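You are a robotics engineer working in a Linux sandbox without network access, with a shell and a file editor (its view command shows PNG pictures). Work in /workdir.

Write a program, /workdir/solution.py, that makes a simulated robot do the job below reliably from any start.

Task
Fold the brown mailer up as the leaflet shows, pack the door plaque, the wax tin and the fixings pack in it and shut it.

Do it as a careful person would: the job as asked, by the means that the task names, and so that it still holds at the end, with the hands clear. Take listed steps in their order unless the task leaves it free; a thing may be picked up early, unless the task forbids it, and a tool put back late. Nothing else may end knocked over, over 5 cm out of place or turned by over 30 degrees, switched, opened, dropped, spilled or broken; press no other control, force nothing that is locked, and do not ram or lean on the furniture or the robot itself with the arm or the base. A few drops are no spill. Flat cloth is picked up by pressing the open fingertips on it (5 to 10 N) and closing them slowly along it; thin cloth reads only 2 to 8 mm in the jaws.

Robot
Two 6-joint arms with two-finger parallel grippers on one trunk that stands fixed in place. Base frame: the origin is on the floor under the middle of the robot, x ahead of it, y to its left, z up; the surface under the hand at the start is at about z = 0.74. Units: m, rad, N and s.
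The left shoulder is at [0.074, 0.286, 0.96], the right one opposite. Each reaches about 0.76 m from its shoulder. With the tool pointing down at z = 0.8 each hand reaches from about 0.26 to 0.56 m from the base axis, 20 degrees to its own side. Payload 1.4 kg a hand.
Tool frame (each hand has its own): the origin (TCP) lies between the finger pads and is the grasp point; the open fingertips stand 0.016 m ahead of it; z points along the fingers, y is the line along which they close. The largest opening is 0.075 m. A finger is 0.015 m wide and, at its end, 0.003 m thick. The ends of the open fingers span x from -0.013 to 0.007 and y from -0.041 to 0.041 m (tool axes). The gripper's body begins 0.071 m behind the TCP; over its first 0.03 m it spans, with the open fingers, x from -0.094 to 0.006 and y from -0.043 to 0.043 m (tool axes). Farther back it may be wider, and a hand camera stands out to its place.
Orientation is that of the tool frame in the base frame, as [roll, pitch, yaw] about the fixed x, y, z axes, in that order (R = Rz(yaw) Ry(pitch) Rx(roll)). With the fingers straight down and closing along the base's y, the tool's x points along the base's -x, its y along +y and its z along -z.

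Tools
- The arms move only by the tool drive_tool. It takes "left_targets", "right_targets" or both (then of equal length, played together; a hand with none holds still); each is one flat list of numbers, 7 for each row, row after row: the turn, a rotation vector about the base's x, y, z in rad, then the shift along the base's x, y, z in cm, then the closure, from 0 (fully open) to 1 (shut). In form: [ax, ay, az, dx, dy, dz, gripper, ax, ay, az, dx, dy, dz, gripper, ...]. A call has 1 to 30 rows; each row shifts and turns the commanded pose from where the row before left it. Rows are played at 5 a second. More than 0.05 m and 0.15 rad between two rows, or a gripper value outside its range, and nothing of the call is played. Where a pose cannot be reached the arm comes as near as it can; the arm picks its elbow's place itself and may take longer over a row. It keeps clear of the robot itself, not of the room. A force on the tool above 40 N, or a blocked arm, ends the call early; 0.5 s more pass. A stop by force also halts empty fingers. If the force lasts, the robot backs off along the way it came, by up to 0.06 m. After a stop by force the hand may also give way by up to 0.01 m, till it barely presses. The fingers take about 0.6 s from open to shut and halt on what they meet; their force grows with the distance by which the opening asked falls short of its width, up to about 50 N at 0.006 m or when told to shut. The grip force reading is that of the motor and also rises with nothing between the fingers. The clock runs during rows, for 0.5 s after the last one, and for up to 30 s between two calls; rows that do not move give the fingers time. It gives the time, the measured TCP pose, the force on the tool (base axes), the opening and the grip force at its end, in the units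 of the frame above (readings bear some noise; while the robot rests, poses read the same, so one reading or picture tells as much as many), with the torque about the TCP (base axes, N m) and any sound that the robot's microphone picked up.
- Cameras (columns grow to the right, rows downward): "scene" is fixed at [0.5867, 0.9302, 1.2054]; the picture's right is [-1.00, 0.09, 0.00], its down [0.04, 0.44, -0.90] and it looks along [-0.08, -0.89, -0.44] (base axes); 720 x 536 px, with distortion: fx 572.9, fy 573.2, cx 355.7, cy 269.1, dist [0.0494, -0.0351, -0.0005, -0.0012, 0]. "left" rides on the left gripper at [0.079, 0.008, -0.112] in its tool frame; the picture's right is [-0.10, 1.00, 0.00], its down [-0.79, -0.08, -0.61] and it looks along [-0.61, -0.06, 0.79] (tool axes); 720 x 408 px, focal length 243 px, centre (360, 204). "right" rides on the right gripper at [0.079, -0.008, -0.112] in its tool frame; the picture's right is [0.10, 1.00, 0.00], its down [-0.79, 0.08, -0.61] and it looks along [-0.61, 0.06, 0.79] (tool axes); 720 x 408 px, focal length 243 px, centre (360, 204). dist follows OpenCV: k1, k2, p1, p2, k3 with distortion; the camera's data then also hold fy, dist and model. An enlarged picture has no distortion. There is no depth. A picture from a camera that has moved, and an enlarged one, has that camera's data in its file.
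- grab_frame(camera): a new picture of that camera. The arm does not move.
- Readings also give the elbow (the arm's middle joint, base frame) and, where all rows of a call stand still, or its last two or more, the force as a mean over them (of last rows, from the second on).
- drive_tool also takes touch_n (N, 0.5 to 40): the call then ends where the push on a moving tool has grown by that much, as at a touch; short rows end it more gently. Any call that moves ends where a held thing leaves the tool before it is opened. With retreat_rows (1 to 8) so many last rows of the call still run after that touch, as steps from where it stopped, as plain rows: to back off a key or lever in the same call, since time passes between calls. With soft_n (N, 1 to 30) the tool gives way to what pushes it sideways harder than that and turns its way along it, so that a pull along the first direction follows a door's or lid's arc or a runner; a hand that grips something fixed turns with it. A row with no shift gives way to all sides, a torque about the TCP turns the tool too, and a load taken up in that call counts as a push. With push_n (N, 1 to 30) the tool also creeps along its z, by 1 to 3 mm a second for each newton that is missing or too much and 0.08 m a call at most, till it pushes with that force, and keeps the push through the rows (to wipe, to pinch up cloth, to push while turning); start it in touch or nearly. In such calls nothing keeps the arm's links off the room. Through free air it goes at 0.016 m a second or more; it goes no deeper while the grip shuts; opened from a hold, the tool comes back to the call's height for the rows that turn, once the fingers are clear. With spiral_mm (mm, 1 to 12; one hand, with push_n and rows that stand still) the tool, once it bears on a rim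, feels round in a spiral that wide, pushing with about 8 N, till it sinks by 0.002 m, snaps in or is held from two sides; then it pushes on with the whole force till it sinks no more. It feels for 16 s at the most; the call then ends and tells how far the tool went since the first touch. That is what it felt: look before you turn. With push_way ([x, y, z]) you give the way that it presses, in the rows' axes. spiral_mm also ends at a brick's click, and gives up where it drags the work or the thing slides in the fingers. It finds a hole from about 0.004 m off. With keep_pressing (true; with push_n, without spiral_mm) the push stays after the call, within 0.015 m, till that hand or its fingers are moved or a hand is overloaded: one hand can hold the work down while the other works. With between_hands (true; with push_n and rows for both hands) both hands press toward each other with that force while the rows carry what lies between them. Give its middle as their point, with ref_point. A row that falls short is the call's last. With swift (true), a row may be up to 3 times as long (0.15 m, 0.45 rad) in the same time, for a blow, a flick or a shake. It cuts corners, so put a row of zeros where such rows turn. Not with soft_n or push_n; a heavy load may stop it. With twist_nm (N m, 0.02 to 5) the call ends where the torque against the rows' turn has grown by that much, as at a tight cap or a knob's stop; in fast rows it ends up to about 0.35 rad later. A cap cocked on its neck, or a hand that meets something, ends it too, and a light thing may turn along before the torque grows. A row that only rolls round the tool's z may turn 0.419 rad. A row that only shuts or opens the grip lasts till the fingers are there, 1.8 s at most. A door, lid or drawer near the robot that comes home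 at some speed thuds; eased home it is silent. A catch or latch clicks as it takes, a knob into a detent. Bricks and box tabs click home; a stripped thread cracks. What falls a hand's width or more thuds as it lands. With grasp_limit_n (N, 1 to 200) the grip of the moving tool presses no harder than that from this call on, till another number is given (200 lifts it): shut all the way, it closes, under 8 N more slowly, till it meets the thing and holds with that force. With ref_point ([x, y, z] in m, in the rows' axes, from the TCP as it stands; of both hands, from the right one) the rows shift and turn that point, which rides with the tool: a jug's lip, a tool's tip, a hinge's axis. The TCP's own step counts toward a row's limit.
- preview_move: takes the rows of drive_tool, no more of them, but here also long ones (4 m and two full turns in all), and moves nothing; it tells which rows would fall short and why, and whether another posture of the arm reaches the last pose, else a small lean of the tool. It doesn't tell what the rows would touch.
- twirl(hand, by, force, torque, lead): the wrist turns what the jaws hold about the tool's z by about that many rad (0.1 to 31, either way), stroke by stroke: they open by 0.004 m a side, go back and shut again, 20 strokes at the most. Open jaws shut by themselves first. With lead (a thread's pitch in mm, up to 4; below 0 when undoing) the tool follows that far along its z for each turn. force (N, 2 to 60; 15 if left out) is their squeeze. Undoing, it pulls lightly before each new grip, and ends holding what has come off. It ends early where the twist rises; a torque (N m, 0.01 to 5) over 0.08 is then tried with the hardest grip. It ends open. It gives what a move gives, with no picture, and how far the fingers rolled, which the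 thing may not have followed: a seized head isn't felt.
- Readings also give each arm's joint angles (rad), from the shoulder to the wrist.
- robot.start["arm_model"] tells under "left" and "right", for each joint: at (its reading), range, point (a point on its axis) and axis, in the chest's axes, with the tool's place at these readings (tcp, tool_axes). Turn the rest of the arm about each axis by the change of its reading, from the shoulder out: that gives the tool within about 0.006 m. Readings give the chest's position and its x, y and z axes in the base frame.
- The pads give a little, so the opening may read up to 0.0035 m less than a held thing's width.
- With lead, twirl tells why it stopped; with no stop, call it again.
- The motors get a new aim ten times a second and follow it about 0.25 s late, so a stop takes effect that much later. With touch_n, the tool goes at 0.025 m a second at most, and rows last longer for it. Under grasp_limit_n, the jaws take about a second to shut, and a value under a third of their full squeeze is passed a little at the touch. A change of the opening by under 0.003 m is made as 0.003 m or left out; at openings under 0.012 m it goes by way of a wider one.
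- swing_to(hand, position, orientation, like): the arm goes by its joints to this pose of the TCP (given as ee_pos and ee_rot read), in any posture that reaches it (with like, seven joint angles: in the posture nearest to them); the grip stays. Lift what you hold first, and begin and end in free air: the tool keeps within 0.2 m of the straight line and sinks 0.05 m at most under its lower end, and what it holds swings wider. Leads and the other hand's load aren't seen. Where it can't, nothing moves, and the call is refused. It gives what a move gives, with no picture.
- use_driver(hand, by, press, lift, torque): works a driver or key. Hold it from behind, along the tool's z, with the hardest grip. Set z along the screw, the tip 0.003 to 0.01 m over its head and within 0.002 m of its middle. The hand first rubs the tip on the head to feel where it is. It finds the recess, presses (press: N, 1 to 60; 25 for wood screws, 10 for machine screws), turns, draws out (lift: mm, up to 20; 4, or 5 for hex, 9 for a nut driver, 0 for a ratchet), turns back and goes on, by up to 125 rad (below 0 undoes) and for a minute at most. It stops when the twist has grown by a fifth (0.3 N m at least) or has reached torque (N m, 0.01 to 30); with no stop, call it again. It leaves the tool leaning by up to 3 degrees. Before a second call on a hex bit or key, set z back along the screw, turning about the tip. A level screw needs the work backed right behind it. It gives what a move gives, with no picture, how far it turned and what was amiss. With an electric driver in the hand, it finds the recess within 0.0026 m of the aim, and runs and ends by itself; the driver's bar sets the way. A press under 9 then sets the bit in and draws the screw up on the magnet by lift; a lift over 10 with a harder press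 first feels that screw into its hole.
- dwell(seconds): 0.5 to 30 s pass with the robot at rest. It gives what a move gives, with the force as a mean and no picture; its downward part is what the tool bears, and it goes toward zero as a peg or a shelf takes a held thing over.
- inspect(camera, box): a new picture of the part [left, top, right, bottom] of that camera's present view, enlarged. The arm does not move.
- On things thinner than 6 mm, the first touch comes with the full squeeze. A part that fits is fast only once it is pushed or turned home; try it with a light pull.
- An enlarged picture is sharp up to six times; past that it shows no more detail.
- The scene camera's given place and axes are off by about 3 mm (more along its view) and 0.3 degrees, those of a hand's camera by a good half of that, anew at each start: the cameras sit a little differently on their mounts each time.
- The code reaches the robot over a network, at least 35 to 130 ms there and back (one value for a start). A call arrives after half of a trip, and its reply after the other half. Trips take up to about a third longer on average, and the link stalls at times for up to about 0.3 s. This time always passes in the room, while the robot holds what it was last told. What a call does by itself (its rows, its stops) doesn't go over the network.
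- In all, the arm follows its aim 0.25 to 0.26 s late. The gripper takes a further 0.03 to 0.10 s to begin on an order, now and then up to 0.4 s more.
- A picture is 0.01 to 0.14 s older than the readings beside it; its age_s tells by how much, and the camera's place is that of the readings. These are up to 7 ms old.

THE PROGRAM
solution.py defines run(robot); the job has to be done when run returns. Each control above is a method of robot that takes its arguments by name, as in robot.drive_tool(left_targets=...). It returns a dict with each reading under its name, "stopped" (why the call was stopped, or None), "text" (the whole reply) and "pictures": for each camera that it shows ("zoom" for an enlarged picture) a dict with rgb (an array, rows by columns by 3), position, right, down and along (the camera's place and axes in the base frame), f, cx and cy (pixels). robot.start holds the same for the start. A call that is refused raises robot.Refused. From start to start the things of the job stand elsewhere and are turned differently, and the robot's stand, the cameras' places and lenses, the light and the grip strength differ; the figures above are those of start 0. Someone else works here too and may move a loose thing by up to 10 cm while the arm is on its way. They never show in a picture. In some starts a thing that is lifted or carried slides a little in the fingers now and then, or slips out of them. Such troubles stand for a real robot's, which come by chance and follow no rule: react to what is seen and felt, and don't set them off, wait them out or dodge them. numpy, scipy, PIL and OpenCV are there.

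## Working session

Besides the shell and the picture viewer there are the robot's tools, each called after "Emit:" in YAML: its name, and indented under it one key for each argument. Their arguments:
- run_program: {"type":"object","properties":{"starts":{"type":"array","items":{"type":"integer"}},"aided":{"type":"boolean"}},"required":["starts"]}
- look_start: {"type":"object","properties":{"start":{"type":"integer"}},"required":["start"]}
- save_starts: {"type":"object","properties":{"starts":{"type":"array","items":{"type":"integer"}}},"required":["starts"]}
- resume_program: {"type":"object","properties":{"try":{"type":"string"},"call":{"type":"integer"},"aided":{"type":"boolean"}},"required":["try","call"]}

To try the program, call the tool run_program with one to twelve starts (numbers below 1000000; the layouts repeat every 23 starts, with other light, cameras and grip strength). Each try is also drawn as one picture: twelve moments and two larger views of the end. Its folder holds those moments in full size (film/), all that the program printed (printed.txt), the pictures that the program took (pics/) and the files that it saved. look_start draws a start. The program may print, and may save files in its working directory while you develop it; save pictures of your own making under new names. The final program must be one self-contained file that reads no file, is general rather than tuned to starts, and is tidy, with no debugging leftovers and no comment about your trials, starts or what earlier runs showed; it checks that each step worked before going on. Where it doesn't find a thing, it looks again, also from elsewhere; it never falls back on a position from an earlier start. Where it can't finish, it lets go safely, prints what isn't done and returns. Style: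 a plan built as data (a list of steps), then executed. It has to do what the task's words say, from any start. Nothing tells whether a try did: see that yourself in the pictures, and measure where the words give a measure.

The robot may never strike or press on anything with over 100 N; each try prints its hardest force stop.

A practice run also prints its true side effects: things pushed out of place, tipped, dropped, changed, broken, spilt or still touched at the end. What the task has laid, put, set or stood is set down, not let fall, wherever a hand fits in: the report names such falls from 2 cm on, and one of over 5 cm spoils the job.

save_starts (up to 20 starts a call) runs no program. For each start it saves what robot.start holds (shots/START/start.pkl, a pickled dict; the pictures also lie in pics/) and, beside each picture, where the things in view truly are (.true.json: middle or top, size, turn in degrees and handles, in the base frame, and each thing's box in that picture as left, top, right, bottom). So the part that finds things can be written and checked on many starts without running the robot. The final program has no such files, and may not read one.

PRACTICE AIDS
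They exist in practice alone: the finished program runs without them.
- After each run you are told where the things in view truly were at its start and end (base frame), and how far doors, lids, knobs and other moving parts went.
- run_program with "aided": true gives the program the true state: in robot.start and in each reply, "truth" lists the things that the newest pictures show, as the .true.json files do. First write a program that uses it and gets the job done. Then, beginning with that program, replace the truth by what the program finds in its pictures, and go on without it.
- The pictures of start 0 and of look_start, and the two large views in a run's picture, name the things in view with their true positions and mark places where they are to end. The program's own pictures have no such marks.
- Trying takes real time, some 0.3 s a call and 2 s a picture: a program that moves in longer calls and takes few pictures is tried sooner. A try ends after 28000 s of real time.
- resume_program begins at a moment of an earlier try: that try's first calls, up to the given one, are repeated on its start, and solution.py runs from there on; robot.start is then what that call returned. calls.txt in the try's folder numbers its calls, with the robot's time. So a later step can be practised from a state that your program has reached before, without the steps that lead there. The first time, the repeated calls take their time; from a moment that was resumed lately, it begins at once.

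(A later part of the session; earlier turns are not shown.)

View /workdir/v/a.jpg

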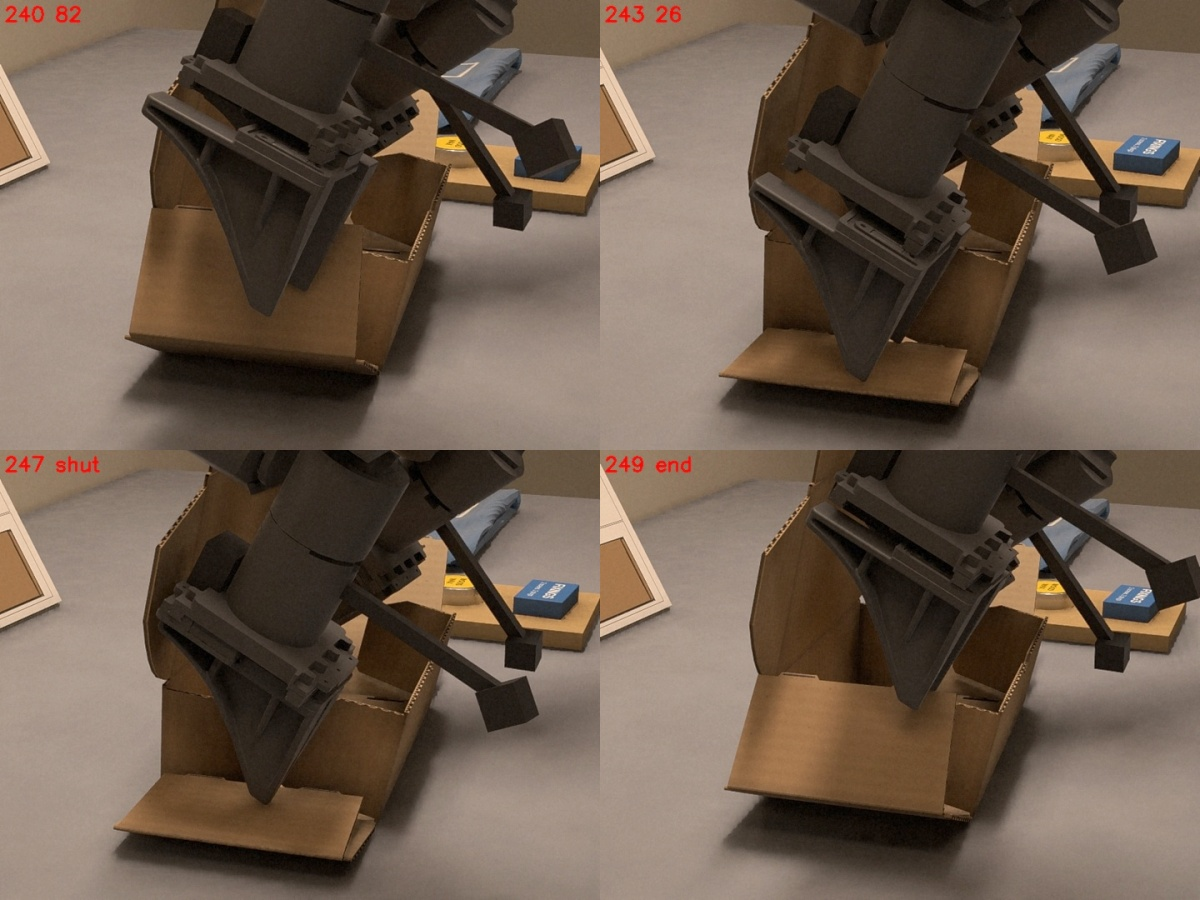

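```bash
cd /workdir && ls && cat b.sh last.sh && wc -l dev/*.py
```

```text
E6.pkl
O6.pkl
S.pkl
__pycache__
an1.py
an10.py
an11.py
an12.py
an13.py
an2.py
an3.py
an4.py
an5.py
an6.py
an7.py
an8.py
an9.py
b.sh
dev
geo.py
last.sh
mk.sh
o1.py
o2.py
pics
rect.py
runs
shots
solution.py
start0
v
#!/bin/bash
cd /workdir; cat dev/core.py dev/model.py dev/steps.py dev/dbg.py dev/vis1.py dev/cal0.py dev/aid.py ${1:-dev/x.py} > solution.py; python3 -m py_compile solution.py
#!/bin/bash
# prints newest log and builds contact sheet v/a.jpg of the z*.jpg pictures
cd /workdir; D=${3:-$(ls -dt runs/*/ | head -1)}; echo $D; cat $D/log.txt; tail -n 1 $D/printed.txt | cut -c1-300
python3 - $D ${1:-4} ${2:-400} <<'P'
import sys,glob,cv2,numpy as np
fs=sorted(glob.glob(sys.argv[1]+'/z*.jpg'));n=int(sys.argv[2]);w=int(sys.argv[3]);h=w*3//4
def fit(i):
    s=min(w/i.shape[1],h/i.shape[0]);i=cv2.resize(i,None,fx=s,fy=s,interpolation=cv2.INTER_AREA);o=np.zeros((h,w,3),'u1');o[:i.shape[0],:i.shape[1]]=i[:h,:w];return (255*(o/255)**.8).astype('u1')
I=[fit(cv2.imread(f)) for f in fs]
if I:
    I+=[I[0]*0]*(-len(I)%n);cv2.imwrite('/workdir/v/a.jpg',np.vstack([np.hstack(I[i:i+n]) for i in range(0,len(I),n)]))
P
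   35 dev/aid.py
   66 dev/base.py
   39 dev/cal0.py
  363 dev/core.py
  285 dev/core_old.py
   69 dev/dbg.py
   15 dev/e1.py
   21 dev/e2.py
   28 dev/e3.py
   14 dev/e4.py
   17 dev/e5.py
   14 dev/e6.py
   13 dev/e7.py
   35 dev/e8.py
   17 dev/e9.py
   35 dev/geom.py
   26 dev/kin.py
   85 dev/model.py
   89 dev/off.py
   15 dev/off2.py
  393 dev/steps.py
   20 dev/vis0.py
   13 dev/vis1.py
    3 dev/x.py
 1710 total
```

```bash
cd /workdir && cat dev/core.py
```

```text
import cv2
import numpy as np
from scipy.optimize import least_squares
from scipy.spatial.distance import cdist
from scipy.spatial.transform import Rotation

HANDS = ("left", "right")
TABLE = 0.74
UP = np.array([0.0, 0.0, 1.0])
OPEN = 0.075
TIP = np.array([-0.002, 0.0, 0.016])
STIFFNESS = np.array([80.0, 80.0, 80.0, 10.0, 10.0, 10.0])
FRICTION = np.array([0.0045, 0.007, 0.007, 0.009, 0.012, 0.0105])
FRICTION_PER_NM = np.array([0.001, 0.0013, 0.0013, 0.008, 0.008, 0.008])
FLEX = np.array([0.0, 0.0005, 0.001, 0.007, 0.007, 0.0])
LEVERS = np.array([0.55, 0.55, 0.45, 0.27, 0.21, 0.1])
HAND_BALLS = ([(x, y, -92, 15) for x in (-80, -55, -30, -5) for y in (-28, 0, 28)] +
              [(-42, 0, -h, 30) for h in (125, 155, 190)] + [(x, 0, -139, 8) for x in (5, 25, 45, 65)] + [(90, 0, -139, 18)])
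# What the arms keep clear of: the middle, axes and half sizes of the table, the robot's stand and the leaflet's side.
FURNITURE = [(np.array([0.4, 0, TABLE - 0.5]), np.eye(3), np.array([1, 1, 0.515])),
             (np.array([0.0, 0, 0.83]), np.eye(3), np.array([0.172, 0.6, 0.043])),
             (np.array([0.9, 0.3, 0.9]), np.eye(3), np.array([0.2, 0.4, 0.3]))]


class Trouble(Exception):
    """A step could not be done."""


def turn(vector):
    angle = np.sqrt(vector[0] ** 2 + vector[1] ** 2 + vector[2] ** 2)
    if angle < 1e-12:
        return np.eye(3)
    x, y, z = vector[0] / angle, vector[1] / angle, vector[2] / angle
    k = np.array([[0, -z, y], [z, 0, -x], [-y, x, 0]])
    return np.eye(3) + np.sin(angle) * k + (1 - np.cos(angle)) * k @ k


def turn_of(matrix):
    return Rotation.from_matrix(matrix).as_rotvec()


def unit(vector):
    vector = np.asarray(vector, float)
    return vector / np.linalg.norm(vector)


def cross(a, b):
    return np.stack([a[..., 1] * b[..., 2] - a[..., 2] * b[..., 1],
                     a[..., 2] * b[..., 0] - a[..., 0] * b[..., 2],
                     a[..., 0] * b[..., 1] - a[..., 1] * b[..., 0]], -1)


def frame(z, x):
    """Tool axes with the fingers along z and the camera's side toward x."""
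    z = unit(z)
    x = unit(np.asarray(x, float) - z * (z @ x))
    return np.column_stack([x, cross(z, x), z])


def camera_of(picture):
    axes = np.column_stack([picture["right"], picture["down"], picture["along"]])
    return np.array(picture["position"], float), Rotation.from_matrix(axes).as_matrix()


class Arm:
    """One arm: its kinematics as read, the correction to where it truly is, and its command."""

    PRIOR = np.array([.01, .015, .015, .08, .06, .06] + [.02] * 3 + [.008] * 3 + [.0018] * 3 + [.003] * 3)

    def __init__(self, hand, start):
        self.hand = hand
        model, used = start["arm_model"][hand], [0, 1, 3, 4, 5, 6]
        chest, axes = np.array(start["chest position"]), np.array(start["chest axes"], float).T
        self.q0 = np.array(model["at"])[used]
        self.low, self.high = np.array(model["range"])[used].T
        self.points = np.array(model["point"])[used] @ axes.T + chest
        self.axes = np.array([unit(axes @ a) for a in np.array(model["axis"])[used]])
        self.skews = cross(np.eye(3), self.axes[:, None])
        self.p0 = axes @ model["tcp"] + chest
        self.r0 = Rotation.from_matrix(axes @ np.array(model["tool_axes"]).T).as_matrix()
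        self.error = np.zeros(18)
        self.read(start)
        self.command = (self.read_p, self.read_r)
        self.aim, self.lean, self.force = self.q.copy(), np.zeros(6), np.zeros(6)
        self.trim, self.drift, self.haste = np.zeros(6), np.zeros(6), 2.0
        self.grip = 0.0
        place, axes = camera_of(start["pictures"][hand])
        self.mount = (self.read_r.T @ (place - self.read_p), self.read_r.T @ axes)

    def read(self, reply):
        self.read_p = np.array(reply[self.hand + "_ee_pos"])
        self.read_r = Rotation.from_euler("xyz", reply[self.hand + "_ee_rot"]).as_matrix()
        self.q = np.array(reply[self.hand + "_joint angles"])[[0, 1, 3, 4, 5, 6]]
        self.gap = reply[self.hand + "_finger_gap"]
        self.felt = np.array(reply[self.hand + "_force"])

    def chain(self, q):
        """TCP, tool axes, and each joint's point and axis, as the motors tell them; q may be a stack."""
        angle = (q - self.q0)[..., None, None]
        turns = np.eye(3) + np.sin(angle) * self.skews + (1 - np.cos(angle)) * (self.skews @ self.skews)
        r, t = np.eye(3), np.zeros(3)
        points, axes = np.zeros((2, *q.shape, 3))
        for i in range(6):
            axes[..., i, :], points[..., i, :] = r @ self.axes[i], r @ self.points[i] + t
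            r = r @ turns[..., i, :, :]
            t = points[..., i, :] - r @ self.points[i]
        return r @ self.p0 + t, r @ self.r0, points, axes

    def balls(self, q, gap):
        """Centres and radii of balls that wrap the hand and the arm, for a stack of joint readings."""
        p, r, points, axes = self.chain(q + self.error[:6])
        hand = np.array([(x, side * (gap * 500 + min(h / 6, 12)), -h, min(3 + h / 5, 9)) for side in (-1, 1)
                         for h in (3, 12, 25, 40, 55, 70) for x in np.linspace(0, 1 - h * 0.85 - (h > 60) * 22, 1 + h // 14)] + HAND_BALLS) / 1000
        wrist = p + r @ (TIP + [-0.042, 0, -0.183])
        back = cross(axes[:, 4], axes[:, 3])
        knuckle = wrist + back * np.sign((back * (points[:, 3] - wrist)).sum(1))[:, None] * 0.07
        links = [(wrist + axes[:, 4] * 0.066, knuckle, 3), (knuckle, points[:, 2] + UP * 0.03, 7), (points[:, 2], points[:, 1], 5)]
        centres = [p[:, None] + (hand[:, :3] + TIP) @ r.transpose(0, 2, 1)]
        centres += [np.linspace(a, b, count, axis=1) for a, b, count in links]
        return np.hstack(centres) + self.error[6:9], np.r_[hand[:, 3], np.full(15, 0.037)]

    def weight(self, q):
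        """The torque that the arm's own weight puts on each joint."""
        p, r, points, axes = self.chain(q)
        centres = np.array([points[1], (points[1] + points[2]) / 2, (points[2] + points[3]) / 2,
                            points[4], points[4], p + r @ [-0.04, 0, -0.12]])
        masses = np.array([0, 1.2, 1.0, 0.45, 0, 1.0])
        levers = np.cumsum((masses[:, None] * centres)[::-1], 0)[::-1]
        levers -= np.cumsum(masses[::-1])[::-1, None] * points
        return (cross(levers, -9.8 * UP) * axes).sum(1)

    def pose(self, q=None, error=None, sag=None):
        """Where the fingertips truly are and how they lie, with the joints' points and axes."""
        q = self.q if q is None else q
        error = self.error if error is None else error
        sag = FLEX * self.weight(q) if sag is None else sag
        p, r, points, axes = self.chain(q + error[:6] + sag)
        tilt, foot = turn(error[9:12]), self.points[0]
        tip = foot + error[6:9] + tilt @ (p + r @ TIP - foot)
        return tip, tilt @ r, foot + error[6:9] + (points - foot) @ tilt.T, axes @ tilt.T

    def camera(self, q=None, error=None, sag=None):
        error = self.error if error is None else error
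        tip, r = self.pose(q, error, sag)[:2]
        return tip + r @ (self.mount[0] + error[12:15] - TIP), r @ turn(error[15:18]) @ self.mount[1]

    def solve(self, tip, r, q, rounds=25):
        """Joint readings that put the fingertips at this pose, and by how much they miss it."""
        scale = np.array([1, 1, 1, 0.1, 0.1, 0.1])
        low, high = self.low + 0.04, self.high - 0.04
        q = np.clip(q, low, high)
        for _ in range(rounds):
            at, axes_now, points, axes = self.pose(q)
            miss = np.r_[tip - at, turn_of(r @ axes_now.T)] * scale
            if miss @ miss < 1e-8:
                break
            jac = np.vstack([cross(axes, at - points).T, axes.T]) * scale[:, None]
            pull = jac.T @ miss
            jac[:, ((q <= low) & (pull < 0)) | ((q >= high) & (pull > 0))] = 0
            step = np.linalg.solve(jac.T @ jac + 2e-5 * np.eye(6), jac.T @ miss)
            q = np.clip(q + step * min(1, 0.4 / (np.abs(step).max() + 1e-9)), low, high)
            if np.abs(step).max() < 2e-4:
                break
        return q, float(np.linalg.norm(miss))

    def reach(self, tip, r):
        """Like solve, but from the arm's usual posture, whatever it is in now."""
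        way = tip - self.points[0]
        swing = np.arctan2(way[1], way[0]) * self.axes[0][2]
        best = None
        for roll in (0.0, 1.5, -1.5):
            found = self.solve(tip, r, np.array([swing, 0.5, 1.6, 0.7, 1.57, roll]), 40)
            best = found if best is None or found[1] < best[1] else best
            if best[1] < 1e-3:
                break
        return best

    def band(self, q, push=0.0):
        return FRICTION + FRICTION_PER_NM * np.abs(push - self.weight(q))

    def order(self, q, force):
        """The pose to command so that the joints come to q against their friction and push with force."""
        moved = q - self.aim
        self.drift = np.clip(self.drift + moved / 0.003, -1, 1)
        self.lean = self.lean + np.clip(self.drift - self.lean, -self.haste, self.haste)
        self.aim, self.force = q, force
        tip, _, points, axes = self.pose(q)
        push = cross(axes, tip - points) @ force[:3] + axes @ force[3:]
        aim = q + self.lean * self.band(q, push) + push / STIFFNESS + self.trim
        self.sent = np.clip(aim, self.low + 0.005, self.high - 0.005)
        return self.chain(self.sent)[:2]


class Way:
    """A waypoint of the fingertips; what is left out stays as it was."""

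    def __init__(self, tip=None, axes=None, grip=None, force=None, step=0.012):
        self.tip, self.axes, self.grip, self.force, self.step = tip, axes, grip, force, step


class Body:
    """Both arms, moved along paths of their fingertips."""

    def __init__(self, robot):
        self.robot = robot
        self.arms = {hand: Arm(hand, robot.start) for hand in HANDS}
        self.obstacles = []

    def take(self, reply):
        for arm in self.arms.values():
            arm.read(reply)
        self.reply = reply

    def play(self, tracks, **options):
        """Drive the hands through their lists of (joints, grip, force), side by side."""
        count = max(len(track) for track in tracks.values())
        rows = {hand: [] for hand in tracks}
        for i in range(count):
            moves, parts = {}, 1
            for hand, track in tracks.items():
                arm = self.arms[hand]
                q, arm.grip, force = track[min(i, len(track) - 1)]
                p, r = arm.order(q, force)
                spin, shift = turn_of(r @ arm.command[1].T), p - arm.command[0]
                arm.command = (p, r)
                moves[hand] = np.r_[spin, shift * 100]
                parts = max(parts, int(np.linalg.norm(spin) / 0.148) + 1, int(np.linalg.norm(shift) / 0.049) + 1)
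            for hand, move in moves.items():
                rows[hand] += [[*map(float, move / parts), float(self.arms[hand].grip)]] * parts
        total = len(rows[hand])
        for first in range(0, total, 30):
            targets = {hand + "_targets": sum(rows[hand][first:first + 30], []) for hand in rows}
            self.take(self.robot.drive_tool(**targets, **options))
            if first + 30 >= total: record(self, tracks)
            if self.reply["stopped"]:
                raise Trouble("the move was stopped: " + self.reply["stopped"])
            if "out of reach" in self.reply["text"]:
                raise Trouble("a pose was out of reach")

    def trace(self, hand, ways, counts=None):
        """Joint targets along straight lines between waypoints."""
        arm = self.arms[hand]
        q, grip, force = arm.aim, arm.grip, arm.force
        tip, r = arm.pose(q)[:2]
        legs = []
        for k, way in enumerate(ways):
            to_tip = tip if way.tip is None else np.asarray(way.tip, float)
            to_r = r if way.axes is None else way.axes
            to_grip = grip if way.grip is None else way.grip
            to_force = force if way.force is None else np.r_[way.force, 0, 0, 0][:6]
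            spin = turn_of(to_r @ r.T)
            count = max(1, int(np.ceil(max(np.linalg.norm(to_tip - tip) / way.step, abs(to_grip - grip) / 0.34,
                                           np.linalg.norm(spin) / min(0.12, 9 * way.step)) - 1e-3)))
            count = max(count, counts[k]) if counts else count
            leg = []
            for t in np.arange(1, count + 1) / count:
                q, miss = arm.solve(tip + (to_tip - tip) * t, turn(spin * t) @ r, q)
                self.worst = max(getattr(self, "worst", 0), miss)
                leg.append((q, grip + (to_grip - grip) * t, force + (to_force - force) * t))
            legs.append(leg)
            tip, r, grip, force = to_tip, to_r, to_grip, to_force
        return legs

    def move(self, options=None, **paths):
        """Move one hand or both along waypoints; both reach their k-th waypoint together."""
        counts = None
        if len(paths) > 1:
            longest = max(len(ways) for ways in paths.values())
            paths = {hand: list(ways) + [Way()] * (longest - len(ways)) for hand, ways in paths.items()}
            counts = np.max([[len(leg) for leg in self.trace(*item)] for item in paths.items()], 0).tolist()
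        self.play({hand: sum(self.trace(hand, ways, counts), []) for hand, ways in paths.items()}, **(options or {}))

    def clearance(self, hand, q, gap):
        """How near the arm comes to the other arm and to each block, for a stack of joint readings."""
        centres, radii = self.arms[hand].balls(q, gap)
        other = self.arms[HANDS[hand == "left"]]
        places, sizes = other.balls(other.aim[None], other.gap)
        near = [((cdist(centres.reshape(-1, 3), places[0]) - sizes).min(1).reshape(len(q), -1) - radii).min(1)]
        for middle, axes, half in FURNITURE + self.obstacles:
            out = np.abs((centres[:, :-2] - middle) @ axes) - half
            near.append((np.linalg.norm(np.maximum(out, 0), axis=2) + np.minimum(out.max(2), 0) - radii[:-2]).min(1))
        return np.column_stack(near)

    def route(self, hand, goal, gap):
        """Joint targets through free air to goal, found by growing a tree from either end."""
        arm, random = self.arms[hand], np.random.default_rng(0)
        ends = np.array([arm.aim, goal])
        room = self.clearance(hand, ends, gap) - 0.004

        def line(a, b):
            return np.linspace(a, b, int(np.abs(b - a) @ LEVERS / 0.015) + 2)[1:]

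        def free(q, margin):
            need = np.minimum(margin, (room + 0.08 * (np.abs(q[:, None] - ends) @ LEVERS)[..., None]).min(1))
            return np.cumprod((self.clearance(hand, q, gap) >= need).all(1)).sum()

        def grow(tree, toward, margin):
            path = min(tree, key=lambda path: np.abs(path[-1] - toward) @ LEVERS)
            steps = line(path[-1], toward)
            count = free(steps, margin)
            if count:
                tree.append(path + [steps[count - 1]])
            return count == len(steps)

        trees = [[ends[0]]], [[ends[1]]]
        for attempt in range(900):
            margin, side = np.interp(attempt, [150, 700], [0.025, 0.008]), attempt % 2
            if attempt:
                centre = ends[side] + (ends[1 - side] - ends[side]) * random.uniform() ** 2
                stray = random.normal(size=6) * [1, 1.3, 1.3, 1.5, 1, 1.2] * random.uniform(0.1, 0.55)
                grow(trees[side], np.clip(centre + stray, arm.low + 0.1, [*arm.high[:2] - 0.1, 2.4, *arm.high[3:] - 0.1]), margin)
            if grow(trees[1 - side], trees[side][-1][-1], margin):
                break
        else:
            raise Trouble(f"the {hand} hand finds no free way")
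        corners = trees[0][-1] + trees[1][-1][-2::-1]
        path = np.vstack([corners[0]] + [line(a, b) for a, b in zip(corners, corners[1:])])
        for _ in range(80 if attempt else 0):
            i, k = np.sort(random.choice(len(path), 2, replace=False))
            cut = line(path[i], path[k])
            if len(cut) < k - i and free(cut, margin) == len(cut):
                path = np.vstack([path[:i + 1], cut, path[k + 1:]])
        pace = np.clip(self.clearance(hand, path, gap)[1:].min(1), 0.012, 0.04)
        balls = arm.balls(path, gap)[0]
        rows = np.r_[0, np.cumsum(np.linalg.norm(np.diff(balls, axis=0), axis=2).max(1) / pace + 1e-6)]
        times = np.linspace(0, rows[-1], int(rows[-1]) + 2)[1:]
        return np.column_stack([np.interp(times, rows, joint) for joint in path.T])

    def fly(self, hand, tip, r, grip=1):
        arm = self.arms[hand]
        goal, miss = arm.reach(tip, r)
        self.worst = max(getattr(self, "worst", 0), miss)
        path = self.route(hand, goal, OPEN * (1 - min(grip, arm.grip)))
        self.play({hand: [(q, grip, np.zeros(6)) for q in path]})
        self.sync(hand)

    def sync(self, hand):
        """Rows only add to the command, so it is set outright now and then."""
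        arm = self.arms[hand]
        arm.command = arm.order(arm.aim, arm.force)
        self.take(self.robot.swing_to(hand=hand, position=arm.command[0].tolist(), like=np.insert(arm.sent, 2, 0).tolist(),
                                      orientation=Rotation.from_matrix(arm.command[1]).as_euler("xyz").tolist()))
        record(self, {hand: []})

    def settle(self, *hands, within=0.001):
        """Nudge the joints that friction has left short of their aim."""
        self.take(self.robot.dwell(seconds=0.5))
        for _ in range(3):
            tracks = {}
            for hand in hands:
                arm = self.arms[hand]
                if np.linalg.norm(arm.pose()[0] - arm.pose(arm.aim)[0]) > within:
                    short = arm.aim - arm.q
                    far = np.abs(short) > np.array([0.0015, 0.0015, 0.0015, 0.003, 0.003, 0.006])
                    same = np.sign(short) == np.sign(arm.lean)
                    arm.trim = np.clip(arm.trim + np.where(far & same, short, 0), -0.03, 0.03)
                    arm.drift = np.where(far, np.sign(short), arm.lean)
                    tracks[hand] = [(arm.aim, arm.grip, arm.force)] * 2
            if not tracks:
                break
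            self.play(tracks)
        for hand in hands:
            self.arms[hand].trim = np.zeros(6)
```

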